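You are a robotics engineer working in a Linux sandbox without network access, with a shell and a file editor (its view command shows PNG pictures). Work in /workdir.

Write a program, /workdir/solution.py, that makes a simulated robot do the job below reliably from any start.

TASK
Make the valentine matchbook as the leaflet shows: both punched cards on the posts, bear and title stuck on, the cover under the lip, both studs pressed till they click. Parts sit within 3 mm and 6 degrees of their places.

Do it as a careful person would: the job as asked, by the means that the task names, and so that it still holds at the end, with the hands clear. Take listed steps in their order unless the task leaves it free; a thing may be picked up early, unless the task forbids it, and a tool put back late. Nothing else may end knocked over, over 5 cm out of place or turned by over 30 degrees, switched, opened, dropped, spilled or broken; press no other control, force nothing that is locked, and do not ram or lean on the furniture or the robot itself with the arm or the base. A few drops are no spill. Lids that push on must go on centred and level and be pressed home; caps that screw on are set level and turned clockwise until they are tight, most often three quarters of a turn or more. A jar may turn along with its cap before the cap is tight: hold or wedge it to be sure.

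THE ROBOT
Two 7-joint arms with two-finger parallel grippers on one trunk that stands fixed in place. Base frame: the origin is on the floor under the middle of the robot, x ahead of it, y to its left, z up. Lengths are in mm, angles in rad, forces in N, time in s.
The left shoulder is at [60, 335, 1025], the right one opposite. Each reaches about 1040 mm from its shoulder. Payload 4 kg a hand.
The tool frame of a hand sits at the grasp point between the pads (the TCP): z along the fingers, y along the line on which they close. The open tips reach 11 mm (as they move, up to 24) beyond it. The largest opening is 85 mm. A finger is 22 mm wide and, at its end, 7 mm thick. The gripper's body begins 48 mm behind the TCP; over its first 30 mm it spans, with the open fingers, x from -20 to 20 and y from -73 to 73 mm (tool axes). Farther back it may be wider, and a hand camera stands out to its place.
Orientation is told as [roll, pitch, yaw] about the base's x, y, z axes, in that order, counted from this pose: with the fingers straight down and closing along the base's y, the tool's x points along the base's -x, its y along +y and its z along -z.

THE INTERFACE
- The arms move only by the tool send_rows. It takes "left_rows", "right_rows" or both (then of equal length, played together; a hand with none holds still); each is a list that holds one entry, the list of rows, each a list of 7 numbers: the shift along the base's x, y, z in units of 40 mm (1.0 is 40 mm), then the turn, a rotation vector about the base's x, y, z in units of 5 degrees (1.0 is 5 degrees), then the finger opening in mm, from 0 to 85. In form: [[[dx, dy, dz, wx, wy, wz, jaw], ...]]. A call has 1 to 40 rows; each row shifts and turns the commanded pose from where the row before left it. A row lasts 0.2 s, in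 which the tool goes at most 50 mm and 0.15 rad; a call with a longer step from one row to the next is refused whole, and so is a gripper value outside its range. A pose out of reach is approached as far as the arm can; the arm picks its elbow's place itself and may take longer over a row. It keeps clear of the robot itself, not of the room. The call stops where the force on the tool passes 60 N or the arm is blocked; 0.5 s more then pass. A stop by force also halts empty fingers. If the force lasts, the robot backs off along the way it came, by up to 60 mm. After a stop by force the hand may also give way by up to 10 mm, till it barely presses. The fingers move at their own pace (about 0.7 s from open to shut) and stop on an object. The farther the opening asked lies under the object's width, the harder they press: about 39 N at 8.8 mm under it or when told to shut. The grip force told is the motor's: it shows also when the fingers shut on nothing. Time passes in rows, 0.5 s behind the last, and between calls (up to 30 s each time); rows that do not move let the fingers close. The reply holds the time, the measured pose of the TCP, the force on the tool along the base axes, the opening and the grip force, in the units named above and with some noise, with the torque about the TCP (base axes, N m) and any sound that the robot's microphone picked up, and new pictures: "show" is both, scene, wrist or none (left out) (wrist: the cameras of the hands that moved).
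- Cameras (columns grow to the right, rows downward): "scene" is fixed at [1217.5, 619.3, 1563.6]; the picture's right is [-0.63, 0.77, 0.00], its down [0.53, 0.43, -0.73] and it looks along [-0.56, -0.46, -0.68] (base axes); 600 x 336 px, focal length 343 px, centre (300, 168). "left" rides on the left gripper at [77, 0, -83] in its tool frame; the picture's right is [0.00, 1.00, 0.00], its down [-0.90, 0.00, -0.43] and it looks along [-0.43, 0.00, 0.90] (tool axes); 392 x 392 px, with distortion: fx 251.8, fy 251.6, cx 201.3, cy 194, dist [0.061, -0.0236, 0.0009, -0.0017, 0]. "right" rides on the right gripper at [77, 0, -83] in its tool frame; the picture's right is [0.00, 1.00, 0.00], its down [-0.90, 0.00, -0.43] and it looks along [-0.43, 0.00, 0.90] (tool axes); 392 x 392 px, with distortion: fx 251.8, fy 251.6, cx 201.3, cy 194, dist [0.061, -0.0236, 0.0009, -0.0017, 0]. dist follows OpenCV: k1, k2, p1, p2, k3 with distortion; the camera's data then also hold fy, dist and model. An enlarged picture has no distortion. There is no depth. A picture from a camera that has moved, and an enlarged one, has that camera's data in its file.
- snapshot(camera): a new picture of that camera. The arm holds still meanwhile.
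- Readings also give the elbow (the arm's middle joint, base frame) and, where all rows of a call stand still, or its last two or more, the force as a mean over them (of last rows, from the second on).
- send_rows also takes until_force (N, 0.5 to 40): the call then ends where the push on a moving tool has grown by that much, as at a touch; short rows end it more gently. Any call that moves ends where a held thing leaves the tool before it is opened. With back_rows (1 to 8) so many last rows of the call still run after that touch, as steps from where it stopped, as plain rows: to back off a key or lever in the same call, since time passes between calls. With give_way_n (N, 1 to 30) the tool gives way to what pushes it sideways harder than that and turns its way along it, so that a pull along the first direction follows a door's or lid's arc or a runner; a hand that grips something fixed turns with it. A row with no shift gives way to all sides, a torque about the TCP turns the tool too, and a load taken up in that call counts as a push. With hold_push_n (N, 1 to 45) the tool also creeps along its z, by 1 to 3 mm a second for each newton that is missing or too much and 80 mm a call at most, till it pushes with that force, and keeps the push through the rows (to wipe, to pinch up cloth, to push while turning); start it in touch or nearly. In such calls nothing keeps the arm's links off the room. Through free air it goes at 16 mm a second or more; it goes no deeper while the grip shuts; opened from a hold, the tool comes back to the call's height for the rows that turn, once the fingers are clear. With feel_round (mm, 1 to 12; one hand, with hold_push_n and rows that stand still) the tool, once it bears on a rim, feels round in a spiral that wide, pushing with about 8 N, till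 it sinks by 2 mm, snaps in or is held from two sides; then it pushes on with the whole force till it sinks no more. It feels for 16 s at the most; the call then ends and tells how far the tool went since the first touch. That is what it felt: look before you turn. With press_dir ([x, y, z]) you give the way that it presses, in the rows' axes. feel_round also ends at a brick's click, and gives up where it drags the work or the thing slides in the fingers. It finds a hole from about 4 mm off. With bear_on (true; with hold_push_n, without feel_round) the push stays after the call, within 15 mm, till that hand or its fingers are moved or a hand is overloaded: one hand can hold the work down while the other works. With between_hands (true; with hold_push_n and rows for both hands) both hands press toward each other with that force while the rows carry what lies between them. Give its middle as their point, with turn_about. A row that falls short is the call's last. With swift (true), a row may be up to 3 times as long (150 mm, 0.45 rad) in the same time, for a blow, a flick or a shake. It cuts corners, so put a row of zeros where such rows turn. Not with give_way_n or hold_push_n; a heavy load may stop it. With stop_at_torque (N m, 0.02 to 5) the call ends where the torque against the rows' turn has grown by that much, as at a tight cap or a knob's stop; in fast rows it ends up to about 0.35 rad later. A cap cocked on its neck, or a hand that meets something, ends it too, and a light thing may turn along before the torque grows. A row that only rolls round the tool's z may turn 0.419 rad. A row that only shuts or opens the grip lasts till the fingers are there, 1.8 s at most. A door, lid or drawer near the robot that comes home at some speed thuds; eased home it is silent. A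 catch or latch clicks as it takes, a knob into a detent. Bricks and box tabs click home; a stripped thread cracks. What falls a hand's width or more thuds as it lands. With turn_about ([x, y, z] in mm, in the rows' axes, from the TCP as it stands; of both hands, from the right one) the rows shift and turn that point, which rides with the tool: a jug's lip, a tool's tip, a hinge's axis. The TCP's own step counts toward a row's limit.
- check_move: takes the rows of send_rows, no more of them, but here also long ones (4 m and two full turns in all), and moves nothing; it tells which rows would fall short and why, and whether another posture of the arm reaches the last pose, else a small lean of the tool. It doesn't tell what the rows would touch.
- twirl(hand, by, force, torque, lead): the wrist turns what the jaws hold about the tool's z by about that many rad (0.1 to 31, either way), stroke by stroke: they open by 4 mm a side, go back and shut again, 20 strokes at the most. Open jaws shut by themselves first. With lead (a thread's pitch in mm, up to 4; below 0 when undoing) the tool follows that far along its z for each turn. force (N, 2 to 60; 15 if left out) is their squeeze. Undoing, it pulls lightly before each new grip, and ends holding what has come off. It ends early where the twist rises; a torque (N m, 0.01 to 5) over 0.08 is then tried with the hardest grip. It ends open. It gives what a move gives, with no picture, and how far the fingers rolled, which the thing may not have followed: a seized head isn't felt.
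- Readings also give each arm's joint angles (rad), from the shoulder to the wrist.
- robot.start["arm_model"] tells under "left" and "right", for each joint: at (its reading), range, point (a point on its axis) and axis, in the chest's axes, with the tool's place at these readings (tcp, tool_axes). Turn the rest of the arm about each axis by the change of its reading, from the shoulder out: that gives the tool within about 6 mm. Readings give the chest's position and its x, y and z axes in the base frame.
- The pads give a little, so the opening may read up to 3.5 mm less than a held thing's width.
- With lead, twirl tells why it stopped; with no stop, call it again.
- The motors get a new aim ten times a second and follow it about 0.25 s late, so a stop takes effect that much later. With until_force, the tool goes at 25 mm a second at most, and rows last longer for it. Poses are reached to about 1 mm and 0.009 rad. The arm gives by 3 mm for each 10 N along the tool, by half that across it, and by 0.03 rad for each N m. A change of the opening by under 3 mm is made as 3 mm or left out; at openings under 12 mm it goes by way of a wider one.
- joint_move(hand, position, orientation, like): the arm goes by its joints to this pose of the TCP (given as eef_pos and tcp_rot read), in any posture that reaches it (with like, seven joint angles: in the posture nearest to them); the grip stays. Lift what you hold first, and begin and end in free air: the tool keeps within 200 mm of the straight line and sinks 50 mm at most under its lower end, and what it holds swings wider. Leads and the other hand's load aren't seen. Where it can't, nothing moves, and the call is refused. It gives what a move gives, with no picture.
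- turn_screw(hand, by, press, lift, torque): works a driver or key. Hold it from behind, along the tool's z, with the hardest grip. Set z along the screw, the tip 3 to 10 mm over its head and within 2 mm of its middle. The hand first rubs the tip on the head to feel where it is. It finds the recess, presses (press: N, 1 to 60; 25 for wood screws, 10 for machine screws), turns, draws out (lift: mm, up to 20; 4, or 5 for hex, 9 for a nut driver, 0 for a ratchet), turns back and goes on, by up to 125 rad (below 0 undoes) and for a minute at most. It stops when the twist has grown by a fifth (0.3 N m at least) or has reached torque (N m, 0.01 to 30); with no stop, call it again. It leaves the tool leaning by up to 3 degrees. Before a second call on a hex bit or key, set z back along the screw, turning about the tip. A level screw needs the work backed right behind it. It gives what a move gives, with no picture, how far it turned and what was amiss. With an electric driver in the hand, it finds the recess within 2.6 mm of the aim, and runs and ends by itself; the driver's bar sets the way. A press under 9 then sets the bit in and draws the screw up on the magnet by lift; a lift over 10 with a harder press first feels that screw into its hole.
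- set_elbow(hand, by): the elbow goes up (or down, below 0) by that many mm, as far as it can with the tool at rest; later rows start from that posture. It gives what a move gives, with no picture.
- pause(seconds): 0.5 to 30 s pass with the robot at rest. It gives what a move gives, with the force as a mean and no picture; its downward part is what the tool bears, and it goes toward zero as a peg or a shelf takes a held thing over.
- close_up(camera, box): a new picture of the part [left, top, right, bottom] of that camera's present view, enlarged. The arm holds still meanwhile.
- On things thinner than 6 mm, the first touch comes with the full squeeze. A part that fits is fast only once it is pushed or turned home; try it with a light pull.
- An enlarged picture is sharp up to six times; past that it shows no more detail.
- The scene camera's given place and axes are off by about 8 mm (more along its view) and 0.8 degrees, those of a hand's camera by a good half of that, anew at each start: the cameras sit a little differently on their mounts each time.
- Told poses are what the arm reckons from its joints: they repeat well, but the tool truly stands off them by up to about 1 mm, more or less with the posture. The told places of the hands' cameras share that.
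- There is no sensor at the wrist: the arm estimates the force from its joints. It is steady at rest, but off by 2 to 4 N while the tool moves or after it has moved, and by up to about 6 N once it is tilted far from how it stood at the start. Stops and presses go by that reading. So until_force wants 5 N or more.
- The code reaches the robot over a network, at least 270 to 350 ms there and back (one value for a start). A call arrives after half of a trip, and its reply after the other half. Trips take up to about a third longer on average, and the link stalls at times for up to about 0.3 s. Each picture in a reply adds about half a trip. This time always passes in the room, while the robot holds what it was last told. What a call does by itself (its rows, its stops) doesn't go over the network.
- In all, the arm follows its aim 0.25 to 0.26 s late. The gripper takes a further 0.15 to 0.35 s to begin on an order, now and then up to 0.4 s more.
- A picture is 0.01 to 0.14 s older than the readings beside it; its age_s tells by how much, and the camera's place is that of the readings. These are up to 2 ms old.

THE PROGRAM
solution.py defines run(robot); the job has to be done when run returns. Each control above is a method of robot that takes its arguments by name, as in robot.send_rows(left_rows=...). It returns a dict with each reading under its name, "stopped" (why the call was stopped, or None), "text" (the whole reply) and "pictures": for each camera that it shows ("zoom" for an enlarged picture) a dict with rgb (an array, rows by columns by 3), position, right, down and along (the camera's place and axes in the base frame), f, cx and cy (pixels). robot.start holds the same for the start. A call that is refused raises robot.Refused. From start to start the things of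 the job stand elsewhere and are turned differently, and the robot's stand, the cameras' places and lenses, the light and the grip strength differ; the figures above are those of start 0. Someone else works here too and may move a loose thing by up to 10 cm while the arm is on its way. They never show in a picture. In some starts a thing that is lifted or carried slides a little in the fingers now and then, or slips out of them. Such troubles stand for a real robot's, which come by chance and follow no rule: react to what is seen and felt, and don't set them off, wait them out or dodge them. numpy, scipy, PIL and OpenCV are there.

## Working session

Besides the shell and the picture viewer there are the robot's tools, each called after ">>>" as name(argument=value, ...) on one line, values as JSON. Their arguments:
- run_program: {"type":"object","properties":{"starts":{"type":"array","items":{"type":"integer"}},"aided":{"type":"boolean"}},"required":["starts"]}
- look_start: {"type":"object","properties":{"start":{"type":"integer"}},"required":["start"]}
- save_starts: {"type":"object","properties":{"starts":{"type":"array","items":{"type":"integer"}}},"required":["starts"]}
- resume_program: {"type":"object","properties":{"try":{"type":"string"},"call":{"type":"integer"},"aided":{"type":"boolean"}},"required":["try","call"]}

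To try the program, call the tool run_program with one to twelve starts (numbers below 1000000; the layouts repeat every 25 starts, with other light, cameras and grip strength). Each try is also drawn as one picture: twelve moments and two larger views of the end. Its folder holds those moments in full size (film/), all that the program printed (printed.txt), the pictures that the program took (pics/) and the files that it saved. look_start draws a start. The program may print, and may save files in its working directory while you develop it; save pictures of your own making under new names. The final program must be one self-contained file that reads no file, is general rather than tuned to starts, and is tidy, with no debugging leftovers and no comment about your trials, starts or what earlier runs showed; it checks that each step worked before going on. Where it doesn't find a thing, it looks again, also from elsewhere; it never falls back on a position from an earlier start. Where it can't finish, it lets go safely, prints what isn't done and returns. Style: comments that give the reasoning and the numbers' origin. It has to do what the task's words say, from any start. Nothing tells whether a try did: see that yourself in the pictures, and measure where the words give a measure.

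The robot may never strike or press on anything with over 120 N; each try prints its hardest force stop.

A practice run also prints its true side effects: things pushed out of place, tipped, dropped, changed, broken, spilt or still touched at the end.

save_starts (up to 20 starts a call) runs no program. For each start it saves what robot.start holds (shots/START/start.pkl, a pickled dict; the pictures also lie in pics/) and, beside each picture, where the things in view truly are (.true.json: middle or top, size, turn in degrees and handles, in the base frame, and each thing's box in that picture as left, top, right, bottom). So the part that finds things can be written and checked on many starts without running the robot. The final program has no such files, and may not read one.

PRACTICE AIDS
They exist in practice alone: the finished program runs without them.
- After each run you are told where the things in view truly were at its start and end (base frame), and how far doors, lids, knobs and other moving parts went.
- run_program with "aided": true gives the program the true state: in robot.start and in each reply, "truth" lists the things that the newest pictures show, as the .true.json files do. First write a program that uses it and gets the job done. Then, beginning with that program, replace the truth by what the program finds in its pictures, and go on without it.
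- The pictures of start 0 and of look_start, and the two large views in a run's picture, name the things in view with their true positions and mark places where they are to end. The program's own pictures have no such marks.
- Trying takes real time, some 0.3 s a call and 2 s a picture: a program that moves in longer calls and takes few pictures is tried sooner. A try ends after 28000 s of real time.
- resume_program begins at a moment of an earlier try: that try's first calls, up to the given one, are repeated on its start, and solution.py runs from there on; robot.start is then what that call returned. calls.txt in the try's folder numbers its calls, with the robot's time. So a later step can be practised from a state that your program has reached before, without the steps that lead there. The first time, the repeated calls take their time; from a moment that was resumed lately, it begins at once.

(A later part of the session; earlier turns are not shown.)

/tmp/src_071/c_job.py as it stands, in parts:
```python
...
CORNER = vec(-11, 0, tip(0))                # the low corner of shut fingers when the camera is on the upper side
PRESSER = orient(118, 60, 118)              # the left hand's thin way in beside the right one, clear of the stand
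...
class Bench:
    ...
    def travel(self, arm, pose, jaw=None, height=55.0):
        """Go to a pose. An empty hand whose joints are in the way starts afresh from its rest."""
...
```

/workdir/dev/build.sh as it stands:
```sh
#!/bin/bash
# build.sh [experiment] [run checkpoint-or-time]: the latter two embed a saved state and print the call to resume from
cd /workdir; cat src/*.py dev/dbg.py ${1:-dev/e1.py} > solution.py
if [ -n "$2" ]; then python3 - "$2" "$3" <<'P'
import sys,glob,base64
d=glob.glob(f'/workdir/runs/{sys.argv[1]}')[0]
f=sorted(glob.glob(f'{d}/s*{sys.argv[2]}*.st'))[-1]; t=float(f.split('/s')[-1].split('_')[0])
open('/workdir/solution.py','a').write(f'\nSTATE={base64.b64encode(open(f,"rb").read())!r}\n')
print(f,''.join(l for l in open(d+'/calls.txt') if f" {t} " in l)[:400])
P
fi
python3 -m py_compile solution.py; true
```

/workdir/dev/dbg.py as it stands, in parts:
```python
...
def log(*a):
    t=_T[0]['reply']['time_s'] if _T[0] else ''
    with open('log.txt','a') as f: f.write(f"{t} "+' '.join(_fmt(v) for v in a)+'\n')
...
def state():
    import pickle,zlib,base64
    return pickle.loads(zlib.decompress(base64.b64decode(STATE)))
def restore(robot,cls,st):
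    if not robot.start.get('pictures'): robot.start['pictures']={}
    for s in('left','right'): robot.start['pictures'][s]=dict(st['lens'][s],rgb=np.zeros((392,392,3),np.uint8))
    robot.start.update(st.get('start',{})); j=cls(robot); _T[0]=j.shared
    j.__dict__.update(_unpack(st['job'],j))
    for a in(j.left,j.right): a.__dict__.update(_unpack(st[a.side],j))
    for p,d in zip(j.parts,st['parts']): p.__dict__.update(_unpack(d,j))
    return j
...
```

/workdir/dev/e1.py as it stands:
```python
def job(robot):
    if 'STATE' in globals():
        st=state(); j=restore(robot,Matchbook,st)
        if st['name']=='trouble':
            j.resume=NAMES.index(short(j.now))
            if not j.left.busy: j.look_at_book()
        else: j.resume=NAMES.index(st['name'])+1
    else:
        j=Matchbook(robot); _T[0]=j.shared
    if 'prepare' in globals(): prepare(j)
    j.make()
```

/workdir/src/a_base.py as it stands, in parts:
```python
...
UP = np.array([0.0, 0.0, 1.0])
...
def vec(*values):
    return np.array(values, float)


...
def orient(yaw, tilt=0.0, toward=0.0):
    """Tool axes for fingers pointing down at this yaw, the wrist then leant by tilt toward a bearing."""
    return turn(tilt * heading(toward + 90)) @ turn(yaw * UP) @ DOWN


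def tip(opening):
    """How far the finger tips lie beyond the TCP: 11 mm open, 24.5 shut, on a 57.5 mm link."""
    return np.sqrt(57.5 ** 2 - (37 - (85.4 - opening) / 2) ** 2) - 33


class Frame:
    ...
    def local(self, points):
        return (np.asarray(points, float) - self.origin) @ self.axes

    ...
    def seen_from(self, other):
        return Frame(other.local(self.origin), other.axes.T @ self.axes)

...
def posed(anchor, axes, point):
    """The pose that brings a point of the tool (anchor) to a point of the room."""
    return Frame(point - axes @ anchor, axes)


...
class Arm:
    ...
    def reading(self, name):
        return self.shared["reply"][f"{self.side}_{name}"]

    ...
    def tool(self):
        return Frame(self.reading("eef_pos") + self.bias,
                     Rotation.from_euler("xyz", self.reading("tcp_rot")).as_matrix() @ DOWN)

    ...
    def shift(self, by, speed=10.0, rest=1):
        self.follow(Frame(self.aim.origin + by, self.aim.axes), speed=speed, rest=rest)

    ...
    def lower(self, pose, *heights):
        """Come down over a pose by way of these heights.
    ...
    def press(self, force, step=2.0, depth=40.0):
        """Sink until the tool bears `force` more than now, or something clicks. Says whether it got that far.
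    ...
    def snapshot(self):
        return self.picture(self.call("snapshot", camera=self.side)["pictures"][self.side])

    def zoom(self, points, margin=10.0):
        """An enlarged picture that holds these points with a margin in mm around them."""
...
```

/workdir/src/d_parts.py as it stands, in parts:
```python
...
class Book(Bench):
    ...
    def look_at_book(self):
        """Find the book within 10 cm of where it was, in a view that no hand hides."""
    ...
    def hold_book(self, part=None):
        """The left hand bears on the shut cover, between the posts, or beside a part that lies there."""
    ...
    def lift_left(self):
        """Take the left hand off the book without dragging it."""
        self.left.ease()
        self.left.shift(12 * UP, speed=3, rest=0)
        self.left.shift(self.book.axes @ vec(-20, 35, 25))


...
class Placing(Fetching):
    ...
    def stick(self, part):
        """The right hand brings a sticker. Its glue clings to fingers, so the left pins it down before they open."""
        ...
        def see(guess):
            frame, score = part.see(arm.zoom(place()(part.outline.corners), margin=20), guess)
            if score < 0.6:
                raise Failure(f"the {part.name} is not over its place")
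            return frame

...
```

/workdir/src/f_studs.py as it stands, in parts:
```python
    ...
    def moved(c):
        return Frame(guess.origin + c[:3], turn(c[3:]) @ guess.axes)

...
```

>>> resume_program(try="runs/075_start105", call=339, aided=true)

```text
start 105: the program ran to its end; ended at 1028 s after 257 calls; force stops 0; side effects: mb title is still touched; picture: runs/078_start105/film.png
truly, at the start (base frame, mm): blue punched card middle [675.0, 105.0, 771.0], turned 178.0 degrees; pink punched card middle [675.0, -325.0, 771.0], turned -178.0 degrees; padded bear sticker middle [580.0, 88.0, 771.0], turned 180.0 degrees; padded title sticker middle [580.0, -345.0, 771.0], turned 180.0 degrees; red press stud middle [562.0, -80.0, 766.0], turned -27.0 degrees; red press stud middle [588.0, -216.0, 766.0], turned -161.0 degrees; matchbook wrap front cover middle [640.0, -183.0, 768.0], turned to -0.0 degrees (shut 90.0, open 0.0); matchbook wrap spine middle [640.0, -136.0, 768.0], turned to -0.0 degrees (shut 90.0, open 0.0); grey project board middle [635.0, -110.0, 760.0], turned -90.0 degrees; matchbook wrap middle [640.0, -80.0, 768.0], turned 180.0 degrees; matchbook leaflet middle [636.0, 398.0, 883.0], turned -97.0 degrees; matchbook wrap foot fold middle [640.0, -24.0, 768.0], turned to 0.0 degrees (shut 90.0, open 0.0); matchbook wrap lip middle [640.0, -9.0, 768.0], turned to 0.0 degrees (shut 90.0, open 0.0); floral card scrap middle [836.0, -254.0, 756.0], turned -92.0 degrees
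truly, at the end (base frame, mm): padded title sticker middle [638.0, -116.0, 784.0], turned -179.0 degrees; red press stud middle [654.0, -37.0, 780.0], turned -26.0 degrees; red press stud middle [618.0, -37.0, 780.0], turned 154.0 degrees; matchbook wrap front cover middle [636.0, -88.0, 776.0], turned to 95.4 degrees (shut 90.0, open 0.0); matchbook wrap spine middle [637.0, -132.0, 772.0], turned to 84.0 degrees (shut 90.0, open 0.0); matchbook wrap middle [636.0, -80.0, 768.0], turned -179.0 degrees; grey project board middle [636.0, -110.0, 760.0], turned -90.0 degrees; matchbook wrap lip middle [636.0, -41.0, 777.0], turned to 76.5 degrees (shut 90.0, open 0.0); matchbook wrap foot fold middle [636.0, -29.0, 773.0], turned to 101.4 degrees (shut 90.0, open 0.0); floral card scrap middle [836.0, -254.0, 756.0], turned -92.0 degrees; decorated library card middle [918.0, -178.0, 765.0], turned -68.0 degrees; black craft mat middle [949.0, -151.0, 753.0], turned -90.0 degrees; envelope cutout middle [913.0, 85.0, 757.0], turned -90.0 degrees; scoring board middle [970.0, -137.0, 762.0], turned -89.0 degrees; black jar lid middle [963.0, 8.0, 769.0], turned -89.0 degrees; heart matchbook middle [1009.0, -88.0, 772.0], turned -89.0 degrees
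truly, parts that move: matchbook wrap front cover turns from 90 (shut) to 0 (open) degrees: -0 at the start, -0 to 98.5 on the way, 95.4 at the end; matchbook wrap spine turns from 90 (shut) to 0 (open) degrees: -0 at the start, -0 to 88.2 on the way, 84 at the end; matchbook wrap foot fold turns from 90 (shut) to 0 (open) degrees: 0 at the start, 0 to 101.4 on the way, 101.4 at the end; matchbook wrap lip turns from 90 (shut) to 0 (open) degrees: 0 at the start, 0 to 76.6 on the way, 76.5 at the end; heart matchbook cover turns from 0 (shut) to 165 (open) degrees: -0 at the start, -0 to -0 on the way, -0 at the end
```

```bash
cd /workdir; cut -c1-210 runs/078_start105/log.txt
```

```text
715.3 rest left [-54.0, 33.0, -77.0, 76.0, 33.0, 95.0, 73.0]
717.5 book coarse <[-4.48, -2.49, 7.3] y-0.34 t0.0> 0.87
717.5 book <[-3.43, 0.58, -0.15] y0.70 t0.0> 84
717.5    TRUE wrap foot fold:101.3 | wrap front cover:92.5 | wrap lip:76.6 | wrap spine:87.0 | wrap:[637, -81, 768] y-179.0 t0
722.6 locate title <[-60.42, -263.71, 3.23] y0.01 t0.0> 0.87
731.1 gripped right [0.0, 0.0, 0.0] 3.20 56.00 16.20 [0.05, -0.09, 0.31] [-0.8, 1.9, 1.0]
749.0 base L [-0.61, -32.41, 11.83] [0.6, 0.1, 2.9] R [0.44, -35.24, 7.51] [-1.9, 0.5, 1.0] spine 87.20 title [638.0, -116.0, 779.0] wrap [637.0, -81.0, 768.0] 0
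750.9   press L [-0.51, -32.41, 12.03] [0.5, 0.1, 2.8] R [0.44, -35.24, 7.51] [-1.9, 0.5, 1.1] spine 87.20 title [638.0, -116.0, 779.0] wrap [637.0, -81.0, 768.0] 0
752.9   press L [-0.41, -32.22, 11.03] [0.8, 0.2, 2.1] R [0.44, -35.24, 7.51] [-1.9, 0.4, 1.1] spine 87.20 title [638.0, -116.0, 779.0] wrap [637.0, -81.0, 768.0] 0
754.9   press L [-0.32, -32.25, 10.45] [-0.1, 0.0, 3.8] R [0.46, -35.24, 7.31] [-1.8, 0.6, 0.6] spine 87.20 title [638.0, -116.0, 778.0] wrap [637.0, -81.0, 768.0] 0
756.8   press L [-0.32, -32.25, 10.45] [-0.1, 0.0, 3.8] R [0.46, -35.14, 7.31] [-2.2, 0.6, 0.3] spine 87.20 title [638.0, -116.0, 778.0] wrap [637.0, -81.0, 768.0] 0
758.9   press L [-0.5, -32.34, 10.05] [0.9, 1.3, 5.4] R [0.21, -35.34, 6.91] [-2.3, 0.0, -1.2] spine 87.30 title [638.0, -116.0, 778.0] wrap [637.0, -81.0, 768.0] 0
760.8   press L [-0.65, -32.75, 9.98] [1.3, 1.8, 6.6] R [0.31, -35.39, 6.7] [-2.1, -0.5, -2.0] spine 87.10 title [638.0, -116.0, 778.0] wrap [637.0, -81.0, 768.0] 0
762.7   press L [-0.65, -32.75, 9.98] [1.2, 1.7, 6.7] R [0.31, -35.39, 6.7] [-1.9, -0.6, -2.3] spine 87.10 title [638.0, -116.0, 778.0] wrap [637.0, -81.0, 768.0] 0
764.8   press L [-0.53, -32.79, 9.81] [0.0, 2.2, 7.7] R [0.43, -35.39, 6.6] [-1.6, -0.6, -2.5] spine 87.00 title [638.0, -116.0, 778.0] wrap [637.0, -81.0, 768.0] 0
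781.7 held L [0.11, -15.9, 5.61] [3.4, 0.2, 6.2] R [0.44, -35.24, 7.41] [-1.9, 0.3, 1.7] spine 87.40 title [638.0, -116.0, 779.0] wrap [637.0, -81.0, 768.0] 0
784.0   pull L [0.01, -15.9, 5.61] [3.6, 0.1, 6.4] R [0.54, -35.14, 8.21] [-1.8, 0.2, 0.9] spine 87.40 title [638.0, -116.0, 780.0] wrap [637.0, -81.0, 768.0] 0
786.2   pull L [0.01, -15.9, 5.61] [3.3, 0.3, 6.1] R [0.24, -35.24, 9.21] [-1.5, 0.7, 0.9] spine 87.40 title [638.0, -116.0, 781.0] wrap [637.0, -81.0, 768.0] 0
788.4   pull L [0.01, -15.9, 5.61] [3.5, 0.4, 6.3] R [0.14, -35.24, 10.51] [-1.3, 0.4, 0.3] spine 87.40 title [638.0, -116.0, 782.0] wrap [637.0, -81.0, 768.0] 0
790.5   pull L [0.01, -15.9, 5.61] [3.4, 0.1, 6.2] R [0.24, -35.14, 11.31] [-0.9, 0.1, 0.1] spine 87.40 title [638.0, -116.0, 783.0] wrap [637.0, -81.0, 768.0] 0
792.6   pull L [0.01, -15.9, 5.61] [3.4, 0.3, 6.2] R [0.04, -35.34, 12.51] [-0.9, -0.4, 0.0] spine 87.40 title [638.0, -116.0, 784.0] wrap [637.0, -81.0, 768.0] 0
794.7   pull L [0.01, -15.9, 5.61] [3.4, 0.2, 6.1] R [1.05, -34.65, 13.41] [-1.6, 0.2, -0.3] spine 87.40 title [638.0, -115.0, 785.0] wrap [637.0, -81.0, 768.0] 0
796.8   pull L [0.01, -15.9, 5.61] [3.3, 0.2, 6.2] R [0.95, -34.65, 14.51] [-1.1, 0.0, -0.2] spine 87.40 title [638.0, -115.0, 786.0] wrap [637.0, -81.0, 768.0] 0
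808.8 base L [0.09, -32.13, 12.0] [1.3, -0.5, 2.4] R [-0.7, -35.39, 6.52] [-1.4, 0.0, 1.1] spine 88.00 title [637.0, -116.0, 778.0] wrap [637.0, -81.0, 768.0] 0
810.7   press L [0.09, -32.23, 11.3] [0.2, -0.2, 2.1] R [-0.7, -35.29, 6.52] [-1.5, 0.1, 1.3] spine 88.00 title [637.0, -116.0, 778.0] wrap [637.0, -81.0, 768.0] 0
812.7   press L [0.09, -32.23, 11.4] [0.1, -0.2, 2.0] R [-0.7, -35.29, 6.52] [-1.4, 0.2, 1.3] spine 88.00 title [637.0, -116.0, 778.0] wrap [637.0, -81.0, 768.0] 0
814.7   press L [-0.01, -32.23, 10.4] [0.1, 0.4, 1.5] R [-0.7, -35.29, 6.52] [-1.5, 0.0, 1.3] spine 87.90 title [637.0, -116.0, 778.0] wrap [637.0, -81.0, 768.0] 0
816.7   press L [0.01, -32.34, 9.92] [-0.2, 0.1, 3.2] R [-0.7, -35.39, 6.22] [-1.4, 0.0, 0.4] spine 88.10 title [637.0, -116.0, 778.0] wrap [637.0, -81.0, 768.0] 0
818.7   press L [0.1, -31.2, 9.75] [-0.1, -1.7, 3.9] R [-0.7, -34.99, 6.12] [-1.3, 0.8, -0.1] spine 87.40 title [637.0, -116.0, 778.0] wrap [637.0, -81.0, 768.0] 0
820.9   press L [0.84, -31.89, 9.35] [-0.5, -0.9, 5.5] R [-0.51, -35.73, 6.01] [-1.0, 0.2, -0.4] spine 83.10 title [637.0, -116.0, 778.0] wrap [637.0, -81.0, 768.0] 0
822.8   press L [0.65, -31.88, 9.35] [0.6, -0.5, 5.5] R [-0.51, -35.63, 6.11] [-0.8, -0.8, -0.8] spine 83.30 title [637.0, -116.0, 778.0] wrap [637.0, -81.0, 768.0] 0
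824.6   press L [0.72, -31.8, 9.28] [0.4, -0.2, 6.3] R [-0.51, -35.63, 6.01] [-0.6, -0.7, -0.8] spine 83.30 title [637.0, -116.0, 778.0] wrap [637.0, -81.0, 768.0] 0
826.6   press L [0.65, -32.02, 9.21] [0.7, 0.7, 7.7] R [-0.51, -35.73, 6.01] [-0.9, -1.1, -1.2] spine 82.30 title [637.0, -116.0, 778.0] wrap [637.0, -81.0, 768.0] 0
843.5 held L [0.09, -15.44, 5.59] [-0.8, 1.2, 5.1] R [-0.8, -35.31, 6.41] [-2.1, 0.5, 0.9] spine 85.70 title [637.0, -116.0, 778.0] wrap [637.0, -81.0, 768.0] 0
845.6   pull L [0.09, -15.44, 5.59] [-0.8, 1.1, 5.0] R [-0.8, -35.41, 7.61] [-2.5, 0.5, 0.3] spine 85.70 title [637.0, -116.0, 779.0] wrap [637.0, -81.0, 768.0] 0
847.8   pull L [0.11, -15.48, 5.62] [-0.7, 1.2, 5.1] R [-0.8, -35.31, 8.61] [-2.5, 0.9, 0.4] spine 85.70 title [637.0, -116.0, 780.0] wrap [637.0, -81.0, 768.0] 0
850.0   pull L [0.11, -15.48, 5.62] [-0.5, 1.1, 5.0] R [-1.1, -35.4, 10.11] [-2.0, 1.0, 0.2] spine 85.60 title [636.0, -116.0, 781.0] wrap [637.0, -81.0, 768.0] 0
852.1   pull L [0.11, -15.48, 5.62] [-0.5, 1.0, 5.1] R [-1.2, -35.3, 10.91] [-2.5, 0.7, -0.2] spine 85.60 title [636.0, -116.0, 782.0] wrap [637.0, -81.0, 768.0] 0
854.4   pull L [0.21, -15.58, 5.62] [-0.9, 1.0, 5.1] R [-1.3, -35.3, 10.71] [-2.4, 0.7, -0.3] spine 85.50 title [636.0, -116.0, 782.0] wrap [637.0, -81.0, 768.0] 0
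856.5   pull L [0.21, -15.58, 5.62] [-0.7, 1.0, 5.1] R [-1.2, -35.2, 12.01] [-2.1, 1.2, 0.3] spine 85.50 title [636.0, -116.0, 783.0] wrap [637.0, -81.0, 768.0] 0
858.6   pull L [0.21, -15.58, 5.62] [-0.5, 1.0, 5.0] R [-0.9, -35.11, 13.61] [-1.5, 0.7, -0.2] spine 85.40 title [637.0, -116.0, 785.0] wrap [637.0, -81.0, 768.0] 0
870.6 base L [0.05, -32.07, 12.41] [-0.8, -1.0, 1.1] R [0.66, -35.15, 6.61] [-1.6, 0.9, 1.6] spine 85.30 title [638.0, -116.0, 778.0] wrap [637.0, -80.0, 768.0] 0
872.6   press L [0.18, -31.96, 12.61] [-0.7, -1.0, 1.0] R [0.66, -35.15, 6.61] [-1.7, 0.9, 1.6] spine 85.30 title [638.0, -116.0, 778.0] wrap [637.0, -80.0, 768.0] 0
874.7   press L [-0.25, -32.06, 11.61] [0.7, 0.6, 2.0] R [0.66, -35.15, 6.61] [-1.4, 0.8, 1.7] spine 85.30 title [638.0, -116.0, 778.0] wrap [637.0, -80.0, 768.0] 0
876.7   press L [-0.05, -32.07, 10.71] [0.7, -0.2, 2.2] R [0.66, -35.15, 6.61] [-1.7, 0.8, 1.6] spine 85.30 title [638.0, -116.0, 778.0] wrap [637.0, -80.0, 768.0] 0
878.7   press L [-0.02, -32.05, 10.81] [0.7, -0.3, 2.2] R [0.66, -35.15, 6.61] [-1.6, 0.8, 1.8] spine 85.30 title [638.0, -116.0, 778.0] wrap [637.0, -80.0, 768.0] 0
880.8   press L [0.07, -32.16, 9.71] [0.7, -0.4, 2.6] R [0.66, -35.15, 6.51] [-1.5, 0.9, 1.5] spine 85.30 title [638.0, -116.0, 778.0] wrap [637.0, -80.0, 768.0] 0
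882.7   press L [0.59, -31.88, 9.53] [0.1, -0.5, 4.3] R [0.62, -35.15, 6.31] [-1.1, 0.7, 1.0] spine 85.20 title [638.0, -116.0, 778.0] wrap [637.0, -80.0, 769.0] 0
884.6   press L [0.59, -31.88, 9.33] [-0.5, -0.1, 5.4] R [0.58, -35.15, 6.31] [-0.9, 0.7, 0.6] spine 85.20 title [638.0, -116.0, 778.0] wrap [637.0, -80.0, 769.0] 0
886.5   press L [0.63, -31.89, 9.38] [0.2, 0.4, 5.9] R [0.63, -35.25, 6.31] [-1.0, 0.5, 0.4] spine 85.00 title [638.0, -116.0, 778.0] wrap [637.0, -80.0, 769.0] 0
888.4   press L [0.6, -32.1, 9.18] [-0.2, 0.8, 6.7] R [0.58, -35.39, 6.19] [-0.8, 0.1, 0.0] spine 83.60 title [638.0, -116.0, 778.0] wrap [637.0, -80.0, 769.0] 0
890.4   press L [0.54, -31.91, 9.19] [0.8, -0.2, 6.4] R [0.57, -35.29, 6.19] [-0.9, -0.1, -0.1] spine 84.20 title [638.0, -116.0, 778.0] wrap [637.0, -80.0, 769.0] 0
893.0   press L [0.2, -32.21, 9.33] [1.1, 0.5, 7.8] R [0.24, -35.43, 6.18] [-1.7, -0.1, -2.3] spine 83.50 title [638.0, -116.0, 778.0] wrap [637.0, -80.0, 769.0] 0
894.9   press L [0.27, -32.13, 9.23] [0.1, 0.5, 9.0] R [0.31, -35.43, 6.18] [-1.9, -0.6, -3.0] spine 83.50 title [638.0, -116.0, 778.0] wrap [637.0, -80.0, 768.0] 0
896.8   press L [0.26, -32.18, 9.16] [-0.4, 0.8, 10.2] R [0.31, -35.43, 6.08] [-1.6, -0.5, -3.4] spine 83.50 title [638.0, -116.0, 778.0] wrap [637.0, -80.0, 768.0] 0
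898.9   press L [0.36, -32.19, 9.16] [-0.3, 1.0, 10.2] R [0.31, -35.33, 6.18] [-1.1, -0.8, -3.5] spine 83.50 title [638.0, -116.0, 778.0] wrap [637.0, -80.0, 768.0] 0
900.9   press L [0.36, -32.09, 8.46] [-0.8, 0.9, 10.8] R [0.41, -35.44, 6.08] [-0.9, -0.7, -3.7] spine 83.50 title [638.0, -116.0, 777.0] wrap [637.0, -80.0, 768.0] 0
902.9   press L [0.38, -32.22, 8.32] [0.3, 2.1, 11.6] R [0.41, -35.54, 6.18] [-0.9, -1.1, -3.4] spine 82.50 title [638.0, -116.0, 777.0] wrap [637.0, -80.0, 768.0] 0
904.8   press L [0.41, -32.13, 8.34] [1.6, 0.8, 10.9] R [0.44, -35.44, 6.18] [-0.9, -0.9, -3.4] spine 83.30 title [638.0, -116.0, 777.0] wrap [637.0, -80.0, 768.0] 0
906.7   press L [0.45, -32.16, 8.27] [1.3, 0.8, 11.8] R [0.41, -35.44, 6.18] [-0.9, -0.8, -3.3] spine 83.30 title [638.0, -116.0, 777.0] wrap [637.0, -80.0, 768.0] 0
908.6   press L [0.35, -32.15, 8.27] [0.8, 1.5, 13.1] R [0.41, -35.44, 6.18] [-0.9, -1.0, -3.7] spine 83.20 title [638.0, -116.0, 777.0] wrap [637.0, -80.0, 768.0] 0
926.1 held L [-0.39, -16.27, 5.66] [0.3, 0.0, 6.5] R [0.49, -34.89, 6.59] [-1.4, 0.8, 0.6] spine 85.30 title [638.0, -115.0, 778.0] wrap [637.0, -80.0, 768.0] 0
928.3   pull L [-0.41, -16.28, 5.66] [0.2, 0.3, 6.3] R [0.39, -34.79, 7.79] [-0.9, 0.9, -0.3] spine 85.30 title [638.0, -116.0, 779.0] wrap [637.0, -80.0, 768.0] 0
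930.4   pull L [-0.41, -16.28, 5.66] [0.3, 0.2, 6.4] R [0.29, -34.89, 8.79] [-1.2, 1.5, -0.1] spine 85.30 title [638.0, -116.0, 780.0] wrap [637.0, -80.0, 768.0] 0
932.5   pull L [-0.49, -16.27, 5.66] [0.1, 0.4, 6.5] R [0.29, -34.89, 9.59] [-0.9, 1.0, 0.0] spine 85.40 title [638.0, -116.0, 781.0] wrap [637.0, -80.0, 768.0] 0
934.6   pull L [-0.49, -16.27, 5.66] [0.2, 0.2, 6.4] R [0.19, -34.89, 10.79] [-1.0, 0.7, -0.6] spine 85.40 title [638.0, -116.0, 782.0] wrap [637.0, -80.0, 768.0] 0
937.0   pull L [-0.49, -16.27, 5.66] [0.2, 0.4, 6.6] R [0.09, -34.78, 11.79] [-1.3, 0.1, 0.0] spine 85.40 title [638.0, -116.0, 783.0] wrap [637.0, -80.0, 768.0] 0
939.1   pull L [-0.51, -16.18, 5.66] [0.3, 0.3, 6.5] R [0.09, -34.98, 12.79] [-2.4, 0.2, -0.2] spine 85.40 title [638.0, -116.0, 784.0] wrap [637.0, -80.0, 768.0] 0
941.2   pull L [-0.51, -16.18, 5.66] [0.2, 0.2, 6.4] R [0.09, -34.88, 14.09] [-2.2, 0.3, -0.4] spine 85.40 title [637.0, -116.0, 785.0] wrap [637.0, -80.0, 768.0] 0
953.0 base L [-0.07, -31.43, 12.62] [0.0, 0.1, 2.8] R [0.57, -35.34, 6.74] [-1.4, -0.2, 0.5] spine 84.70 title [638.0, -116.0, 778.0] wrap [636.0, -80.0, 768.0] 0
955.1   press L [-0.06, -31.23, 11.62] [0.5, -0.5, 2.4] R [0.57, -35.34, 6.74] [-1.3, -0.1, 0.6] spine 84.70 title [638.0, -116.0, 778.0] wrap [636.0, -80.0, 768.0] 0
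957.0   press L [-0.27, -31.43, 10.72] [0.2, 0.5, 2.2] R [0.57, -35.34, 6.74] [-1.3, -0.2, 0.7] spine 84.70 title [638.0, -116.0, 778.0] wrap [636.0, -80.0, 768.0] 0
959.0   press L [-0.27, -31.43, 9.82] [-0.3, -1.1, 1.5] R [0.57, -35.34, 6.74] [-1.3, -0.2, 0.6] spine 84.70 title [638.0, -116.0, 778.0] wrap [636.0, -80.0, 768.0] 0
961.0   press L [-0.26, -31.33, 9.82] [-0.3, -1.1, 1.6] R [0.57, -35.34, 6.74] [-1.3, -0.3, 0.6] spine 84.70 title [638.0, -116.0, 778.0] wrap [636.0, -80.0, 768.0] 0
962.9   press L [0.42, -32.24, 9.02] [0.1, 0.4, 1.8] R [0.33, -35.33, 6.54] [-1.9, -0.1, 0.1] spine 84.80 title [638.0, -116.0, 777.0] wrap [636.0, -80.0, 768.0] 0
965.2   press L [0.14, -31.68, 8.55] [0.7, -1.5, 3.2] R [0.34, -34.93, 6.34] [-1.9, 0.8, -0.9] spine 85.50 title [638.0, -116.0, 777.0] wrap [636.0, -80.0, 768.0] 0
967.1   press L [0.14, -31.68, 8.45] [0.4, -1.5, 4.1] R [0.47, -35.04, 6.24] [-1.9, 1.0, -1.2] spine 85.50 title [638.0, -116.0, 777.0] wrap [636.0, -80.0, 768.0] 0
969.1   press L [0.14, -31.53, 8.41] [1.1, -2.2, 5.3] R [0.34, -34.93, 6.24] [-1.9, 0.8, -1.3] spine 85.50 title [638.0, -116.0, 777.0] wrap [636.0, -80.0, 768.0] 0
971.1   press L [0.14, -31.53, 8.41] [1.1, -2.0, 5.4] R [0.34, -34.93, 6.24] [-1.9, 1.0, -1.3] spine 85.50 title [638.0, -116.0, 777.0] wrap [636.0, -80.0, 768.0] 0
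973.2   press L [0.02, -31.56, 8.33] [0.9, -2.0, 6.7] R [0.34, -34.93, 6.24] [-1.8, 1.1, -1.5] spine 85.40 title [638.0, -116.0, 777.0] wrap [636.0, -80.0, 768.0] 0
975.1   press L [0.06, -31.54, 8.23] [0.4, -1.5, 7.9] R [0.27, -35.03, 6.24] [-1.7, 1.0, -1.8] spine 85.10 title [638.0, -116.0, 777.0] wrap [636.0, -80.0, 768.0] 0
977.1   press L [0.06, -31.54, 8.23] [0.5, -1.4, 7.7] R [0.24, -35.03, 6.24] [-1.8, 0.7, -1.8] spine 85.00 title [638.0, -116.0, 777.0] wrap [636.0, -80.0, 768.0] 0
979.1   press L [0.15, -31.59, 8.16] [-0.1, -1.3, 8.9] R [0.25, -35.13, 6.24] [-1.5, 0.5, -2.0] spine 84.40 title [638.0, -116.0, 777.0] wrap [636.0, -80.0, 768.0] 0
981.0   press L [0.27, -31.73, 8.09] [-0.6, -0.7, 10.4] R [0.25, -35.28, 6.13] [-1.6, 0.6, -2.7] spine 83.50 title [638.0, -116.0, 777.0] wrap [636.0, -80.0, 768.0] 0
983.0   press L [0.27, -31.73, 8.09] [-0.6, -0.7, 10.4] R [0.35, -35.28, 6.13] [-1.4, 0.0, -2.5] spine 83.40 title [638.0, -116.0, 777.0] wrap [636.0, -80.0, 768.0] 0
985.1   press L [0.28, -31.83, 7.89] [-1.1, -0.3, 11.4] R [0.35, -35.33, 6.14] [-1.0, -0.5, -2.5] spine 82.80 title [638.0, -116.0, 777.0] wrap [636.0, -80.0, 768.0] 0
987.0   press L [0.33, -31.77, 7.84] [-0.2, -0.9, 12.4] R [0.35, -35.38, 6.13] [-0.9, -0.3, -2.9] spine 82.80 title [638.0, -116.0, 777.0] wrap [636.0, -80.0, 768.0] 0
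989.1   press L [0.33, -31.77, 7.84] [-0.6, -1.0, 12.6] R [0.35, -35.38, 6.13] [-0.9, -0.3, -2.7] spine 82.80 title [638.0, -116.0, 777.0] wrap [636.0, -80.0, 768.0] 0
991.0   press L [0.29, -31.79, 7.87] [0.1, 0.1, 13.6] R [0.35, -35.38, 6.13] [-0.9, -0.4, -2.7] spine 82.80 title [638.0, -116.0, 777.0] wrap [636.0, -80.0, 768.0] 0
992.9   press L [0.29, -31.79, 7.87] [-0.1, -0.1, 13.7] R [0.35, -35.38, 6.13] [-0.7, -0.5, -2.9] spine 82.80 title [638.0, -116.0, 777.0] wrap [636.0, -80.0, 768.0] 0
1008.9 held L [-0.31, -16.11, 5.81] [-0.3, 0.0, 5.2] R [0.38, -35.13, 6.74] [-0.9, 0.2, 0.6] spine 84.40 title [638.0, -116.0, 777.0] wrap [636.0, -80.0, 768.0] 0
1011.0   pull L [-0.31, -16.11, 5.81] [-0.4, 0.1, 4.9] R [0.28, -35.13, 7.64] [-1.4, 0.3, 0.4] spine 84.30 title [638.0, -116.0, 779.0] wrap [636.0, -80.0, 768.0] 0
1013.2   pull L [-0.21, -16.11, 5.81] [-0.4, 0.0, 5.1] R [0.28, -35.03, 8.84] [-1.3, 0.8, -0.2] spine 84.30 title [638.0, -116.0, 780.0] wrap [636.0, -80.0, 768.0] 0
1015.3   pull L [-0.21, -16.11, 5.81] [-0.4, -0.1, 5.1] R [0.08, -35.13, 9.74] [-1.1, 0.7, -0.1] spine 84.30 title [638.0, -116.0, 781.0] wrap [636.0, -80.0, 768.0] 0
1017.4   pull L [-0.21, -16.11, 5.81] [-0.4, -0.1, 5.2] R [-0.13, -35.23, 10.84] [-0.8, 1.1, 0.5] spine 84.30 title [638.0, -116.0, 782.0] wrap [636.0, -80.0, 768.0] 0
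1019.6   pull L [-0.21, -16.11, 5.81] [-0.3, -0.1, 5.2] R [-0.03, -35.23, 11.94] [-1.1, 1.1, 0.5] spine 84.20 title [638.0, -116.0, 783.0] wrap [636.0, -80.0, 768.0] 0
1021.8   pull L [-0.21, -16.11, 5.81] [-0.3, -0.2, 5.2] R [-0.02, -35.13, 11.84] [-1.0, 1.1, 0.3] spine 84.20 title [638.0, -116.0, 783.0] wrap [636.0, -80.0, 768.0] 0
1023.9   pull L [-0.21, -16.11, 5.81] [-0.4, -0.2, 5.1] R [-0.02, -35.03, 13.04] [-1.2, 0.6, 0.5] spine 84.20 title [637.0, -116.0, 784.0] wrap [636.0, -80.0, 768.0] 0
```

```bash
cd /workdir; cat > dev/e9.py <<'E'
def job(robot):
    st=state(); j=restore(robot,Matchbook,st); self=j
    part=j.parts[3]; arm=j.right; left=j.left; gap=1.6
    def place(): return self.book.moved(part.place)
    def pin(x,y,z): return posed(CORNER, self.book.axes @ PRESSER, place()(x, part.pin + y, z))
    def show(tag):
        r=robot.snapshot(camera='right'); T={q['name']:q for q in r.get('truth',[])}
        ti=next((q for n,q in T.items() if 'title' in n),{}); w=T.get('matchbook wrap',{})
        log(tag,'L',j.book.local(left.tool(CORNER)),left.reading('ft_force'),'R',j.book.local(arm.tool(-11,0,tip(arm.jaw))),arm.reading('ft_force'),
            'spine',T.get('matchbook wrap spine',{}).get('now'),'title',ti.get('centre'),ti.get('yaw'),'wrap',w.get('centre'),w.get('yaw'),w.get('tilt'))
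        return ti
    j.stick(part)
    log(show('stuck'))
    def shove(hold):
        if hold:
            j.hold_book(); left.press(10)
        ax=j.book.axes@orient(-90,45,-90)
        p=lambda x,z: posed(vec(-11,0,tip(70)),ax,part.frame(x,0,z))
        j.travel(arm,p(0,20),jaw=70); arm.lower(p(0,-1.3),6,2,0); show('beside')
        try:
            for k in range(13):
                arm.shift(j.book.axes@vec(1,0,0),speed=1,rest=2)
                if k>=4: show('  shove')
        except Failure as f: log('FAIL',f)
        arm.shift(j.book.axes@vec(-4,0,0),speed=1); arm.shift(20*UP)
        if hold: j.lift_left()
        j.look_at_book()
        part.frame=part.see(arm.zoom(place()(part.outline.corners), margin=20), place())[0]
        log('title now',part.frame.seen_from(place()))
    shove(False)
    shove(True)
E
dev/build.sh dev/e9.py 075_start105 stud2
```

```text
/workdir/runs/075_start105/s0707.8_stud2.st 339 707.8 s send_rows
```

>>> resume_program(try="runs/075_start105", call=339, aided=true)

```text
start 105: the program ran to its end; ended at 914 s after 127 calls; force stops 0; side effects: none; picture: runs/079_start105/film.png
truly, at the start (base frame, mm): blue punched card middle [675.0, 105.0, 771.0], turned 178.0 degrees; pink punched card middle [675.0, -325.0, 771.0], turned -178.0 degrees; padded bear sticker middle [580.0, 88.0, 771.0], turned 180.0 degrees; padded title sticker middle [580.0, -345.0, 771.0], turned 180.0 degrees; red press stud middle [562.0, -80.0, 766.0], turned -27.0 degrees; red press stud middle [588.0, -216.0, 766.0], turned -161.0 degrees; matchbook wrap front cover middle [640.0, -183.0, 768.0], turned to -0.0 degrees (shut 90.0, open 0.0); matchbook wrap spine middle [640.0, -136.0, 768.0], turned to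 -0.0 degrees (shut 90.0, open 0.0); grey project board middle [635.0, -110.0, 760.0], turned -90.0 degrees; matchbook wrap middle [640.0, -80.0, 768.0], turned 180.0 degrees; matchbook leaflet middle [636.0, 398.0, 883.0], turned -97.0 degrees; matchbook wrap foot fold middle [640.0, -24.0, 768.0], turned to 0.0 degrees (shut 90.0, open 0.0); matchbook wrap lip middle [640.0, -9.0, 768.0], turned to 0.0 degrees (shut 90.0, open 0.0); floral card scrap middle [836.0, -254.0, 756.0], turned -92.0 degrees
truly, at the end (base frame, mm): padded title sticker middle [651.0, -114.0, 777.0], turned -176.0 degrees; red press stud middle [658.0, -37.0, 780.0], turned -23.0 degrees; red press stud middle [622.0, -39.0, 780.0], turned 158.0 degrees; matchbook wrap front cover middle [643.0, -87.0, 776.0], turned to 81.0 degrees (shut 90.0, open 0.0); matchbook wrap spine middle [647.0, -132.0, 772.0], turned to 98.5 degrees (shut 90.0, open 0.0); matchbook wrap middle [643.0, -81.0, 768.0], turned -176.0 degrees; matchbook wrap lip middle [640.0, -42.0, 777.0], turned to 76.5 degrees (shut 90.0, open 0.0); grey project board middle [637.0, -110.0, 760.0], turned -90.0 degrees; matchbook wrap foot fold middle [639.0, -30.0, 773.0], turned to 101.4 degrees (shut 90.0, open 0.0); floral card scrap middle [836.0, -254.0, 756.0], turned -92.0 degrees; matchbook leaflet middle [636.0, 398.0, 883.0], turned -97.0 degrees; decorated library card middle [918.0, -178.0, 765.0], turned -68.0 degrees; black craft mat middle [949.0, -151.0, 753.0], turned -90.0 degrees; scoring board middle [970.0, -137.0, 762.0], turned -89.0 degrees; black jar lid middle [963.0, 8.0, 769.0], turned -89.0 degrees; envelope cutout middle [913.0, 85.0, 757.0], turned -90.0 degrees
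truly, parts that move: matchbook wrap front cover turns from 90 (shut) to 0 (open) degrees: -0 at the start, -0 to 93.4 on the way, 81 at the end; matchbook wrap spine turns from 90 (shut) to 0 (open) degrees: -0 at the start, -0 to 98.5 on the way, 98.5 at the end; matchbook wrap foot fold turns from 90 (shut) to 0 (open) degrees: 0 at the start, 0 to 101.4 on the way, 101.4 at the end; matchbook wrap lip turns from 90 (shut) to 0 (open) degrees: 0 at the start, 0 to 76.6 on the way, 76.5 at the end; heart matchbook cover turns from 0 (shut) to 165 (open) degrees: -0 at the start, -0 to -0 on the way, -0 at the end
```

```bash
cd /workdir; cut -c1-230 runs/079_start105/log.txt
```

```text
715.3 rest left [-54.0, 34.0, -78.0, 76.0, 33.0, 95.0, 72.0]
717.5 book coarse <[-4.48, -2.49, 7.3] y-0.34 t0.0> 0.87
717.5 book <[-3.46, -0.86, -0.15] y0.70 t0.0> 77
717.5    TRUE wrap foot fold:101.3 | wrap front cover:92.5 | wrap lip:76.6 | wrap spine:87.0 | wrap:[637, -81, 768] y-179.0 t0
717.5 misplaced title <[-60.2, -228.13, -5.77] y-0.69 t0.0>
722.7 locate title <[-59.92, -263.71, 3.23] y0.01 t0.0> 0.88
731.3 gripped right [0.0, 0.0, 0.0] 3.20 56.00 16.40 [0.25, 0.31, 0.61] [-1.4, 2.5, 0.5]
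736.0 book <[-3.6, 0.92, -0.28] y0.71 t0.0> 54
749.0 lowered [0.46, 0.27, 1.82] [-1.7, 1.2, -0.1]
763.0 pinned [0.24, 3.18, 0.36] [0.3, 0.8, 7.2] [-0.5, -0.2, -4.6]
770.9 pressed [0.2, 3.62, -1.38] [-0.3, 0.6, 9.1]
778.4 stripper [-0.7, 0.2, -0.3] [0.37, -0.95, -1.32]
786.7 rest left [-54.0, 31.0, -72.0, 76.0, 29.0, 93.0, 76.0]
788.8 book coarse <[-3.57, -1.08, 7.3] y0.71 t0.0> 0.89
788.8 book <[-3.4, 1.73, 0.02] y0.63 t0.0> 82
788.8    TRUE wrap foot fold:101.3 | wrap front cover:89.5 | wrap lip:76.6 | wrap spine:90.1 | wrap:[637, -80, 768] y-179.0 t0
788.8 misplaced title <[0.5, -0.0, 0.0] y0.00 t0.0>
788.8 stuck L [-149.63, 511.25, 307.67] [0.0, -1.1, 0.0] R [-0.65, -40.93, 148.06] [-1.6, 0.8, 0.2] spine 90.10 title [637.0, -114.0, 777.0] -180.00 wrap [637.0, -80.0, 768.0] -179.00 0
788.8 {'name': 'padded title sticker', 'centre': [637.0, -114.0, 777.0], 'size': [56.0, 14.0, 2.0], 'yaw': -180.0, 'tilt': 0, 'foot_top_z': [776.0, 779.0]}
800.0 beside L [-149.62, 511.35, 307.67] [-0.4, -0.5, 0.8] R [0.55, -35.61, 7.85] [-1.4, 0.2, 0.7] spine 90.10 title [637.0, -114.0, 777.0] -180.00 wrap [637.0, -80.0, 768.0] -179.00 0
808.9   shove L [-149.53, 511.24, 307.67] [-0.4, -0.5, 0.9] R [5.85, -35.89, 8.25] [-1.6, 0.2, -0.7] spine 90.10 title [637.0, -114.0, 777.0] -180.00 wrap [637.0, -80.0, 768.0] -179.00 0
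811.1   shove L [-149.53, 511.24, 307.67] [-0.4, -0.5, 1.0] R [6.56, -35.2, 8.35] [-1.6, 0.2, -0.7] spine 90.10 title [637.0, -114.0, 777.0] -180.00 wrap [637.0, -80.0, 768.0] -179.00 0
813.3   shove L [-149.53, 511.24, 307.67] [-0.5, -0.6, 0.9] R [7.66, -35.51, 8.45] [-1.4, 0.8, 0.2] spine 90.00 title [638.0, -114.0, 777.0] -179.00 wrap [637.0, -80.0, 768.0] -179.00 0
815.4   shove L [-149.53, 511.24, 307.67] [-0.6, -0.3, 1.0] R [8.75, -35.63, 7.55] [-0.9, 0.0, 0.6] spine 90.00 title [640.0, -114.0, 777.0] -178.00 wrap [638.0, -80.0, 768.0] -178.00 0
817.6   shove L [-149.53, 511.24, 307.67] [-0.6, -0.6, 0.9] R [9.55, -35.64, 7.95] [-1.5, 0.5, 0.1] spine 90.00 title [640.0, -114.0, 777.0] -178.00 wrap [639.0, -80.0, 768.0] -178.00 0
819.7   shove L [-149.52, 511.34, 307.67] [-0.4, -0.3, 0.7] R [10.95, -35.76, 8.05] [-1.6, 0.8, -0.4] spine 90.00 title [641.0, -114.0, 777.0] -178.00 wrap [639.0, -80.0, 768.0] -177.00 0
821.8   shove L [-149.53, 511.24, 307.67] [-0.5, -0.5, 1.0] R [11.76, -35.17, 7.85] [-1.5, 0.9, -0.5] spine 90.00 title [642.0, -114.0, 777.0] -177.00 wrap [640.0, -80.0, 768.0] -177.00 0
824.1   shove L [-149.53, 511.24, 307.67] [-0.4, -0.7, 1.0] R [13.05, -35.58, 8.15] [-1.4, 1.7, -0.8] spine 90.00 title [644.0, -113.0, 777.0] -176.00 wrap [641.0, -80.0, 768.0] -176.00 0
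826.5   shove L [-149.53, 511.24, 307.67] [-0.6, -0.4, 0.9] R [13.05, -35.58, 8.25] [-1.3, 1.8, -0.8] spine 90.00 title [644.0, -113.0, 777.0] -176.00 wrap [641.0, -80.0, 768.0] -176.00 0
832.4 book coarse <[2.62, -0.21, 7.3] y6.63 t0.0> 0.87
832.4 book <[0.89, 1.98, -0.02] y4.14 t0.0> 84
832.4    TRUE wrap foot fold:101.3 | wrap front cover:89.5 | wrap lip:76.6 | wrap spine:90.0 | wrap:[641, -80, 768] y-176.0 t0
832.4 title now <[0.5, -0.0, 0.0] y0.00 t0.0>
868.7 beside L [0.98, 13.94, 4.21] [-3.4, 3.1, 20.3] R [1.04, -35.3, 7.64] [-1.9, 0.9, 0.4] spine 89.20 title [645.0, -114.0, 777.0] -176.00 wrap [642.0, -80.0, 768.0] -176.00 0
876.6   shove L [1.31, 13.79, 4.24] [-3.2, 2.6, 19.8] R [5.76, -34.75, 7.74] [-1.3, 1.1, 1.1] spine 88.90 title [645.0, -114.0, 777.0] -176.00 wrap [642.0, -80.0, 768.0] -176.00 0
878.5   shove L [1.31, 13.69, 4.24] [-3.1, 2.6, 19.7] R [6.44, -35.0, 7.64] [-1.6, 1.2, 2.4] spine 88.80 title [645.0, -114.0, 777.0] -176.00 wrap [643.0, -81.0, 768.0] -176.00 0
880.6   shove L [1.41, 13.68, 4.24] [-3.0, 2.6, 19.7] R [7.37, -34.67, 7.64] [-1.0, 1.5, 2.2] spine 88.80 title [645.0, -114.0, 777.0] -176.00 wrap [643.0, -81.0, 768.0] -176.00 0
882.5   shove L [1.4, 13.58, 4.24] [-2.9, 2.5, 19.6] R [8.55, -34.96, 7.94] [-1.3, 1.4, 1.8] spine 88.70 title [645.0, -115.0, 777.0] -176.00 wrap [643.0, -81.0, 768.0] -176.00 0
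885.1   shove L [1.58, 13.37, 4.34] [-2.6, 2.5, 19.8] R [10.91, -35.84, 7.54] [-2.1, 2.3, 0.2] spine 88.60 title [648.0, -115.0, 777.0] -176.00 wrap [643.0, -81.0, 768.0] -176.00 0
887.0   shove L [1.68, 13.36, 4.34] [-2.5, 2.3, 19.6] R [10.97, -34.74, 7.94] [-2.3, 2.0, 0.5] spine 88.60 title [648.0, -115.0, 777.0] -176.00 wrap [643.0, -81.0, 768.0] -176.00 0
889.0   shove L [1.68, 13.26, 4.34] [-2.5, 2.2, 19.5] R [12.68, -34.77, 7.64] [-2.7, 1.5, -0.6] spine 88.50 title [650.0, -115.0, 777.0] -176.00 wrap [643.0, -81.0, 768.0] -176.00 0
891.0   shove L [1.78, 13.25, 4.34] [-2.4, 2.2, 19.6] R [13.75, -35.15, 7.64] [-3.0, 2.0, -0.9] spine 88.50 title [651.0, -115.0, 777.0] -176.00 wrap [643.0, -81.0, 768.0] -176.00 0
893.0   shove L [1.78, 13.25, 4.34] [-2.2, 2.0, 19.5] R [14.19, -34.68, 7.64] [-1.7, 1.0, -0.7] spine 88.50 title [651.0, -115.0, 777.0] -176.00 wrap [643.0, -81.0, 768.0] -176.00 0
910.0 rest left [-54.0, 32.0, -76.0, 76.0, 31.0, 94.0, 74.0]
912.1 book coarse <[3.17, -1.86, 7.3] y4.14 t0.0> 0.89
912.1 book <[3.06, -0.91, -0.05] y4.07 t0.0> 71
912.1    TRUE wrap foot fold:101.4 | wrap front cover:81.0 | wrap lip:76.5 | wrap spine:98.5 | wrap:[643, -81, 768] y-176.0 t0
912.1 title now <[6.0, 2.0, 0.0] y-0.00 t0.0>
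```

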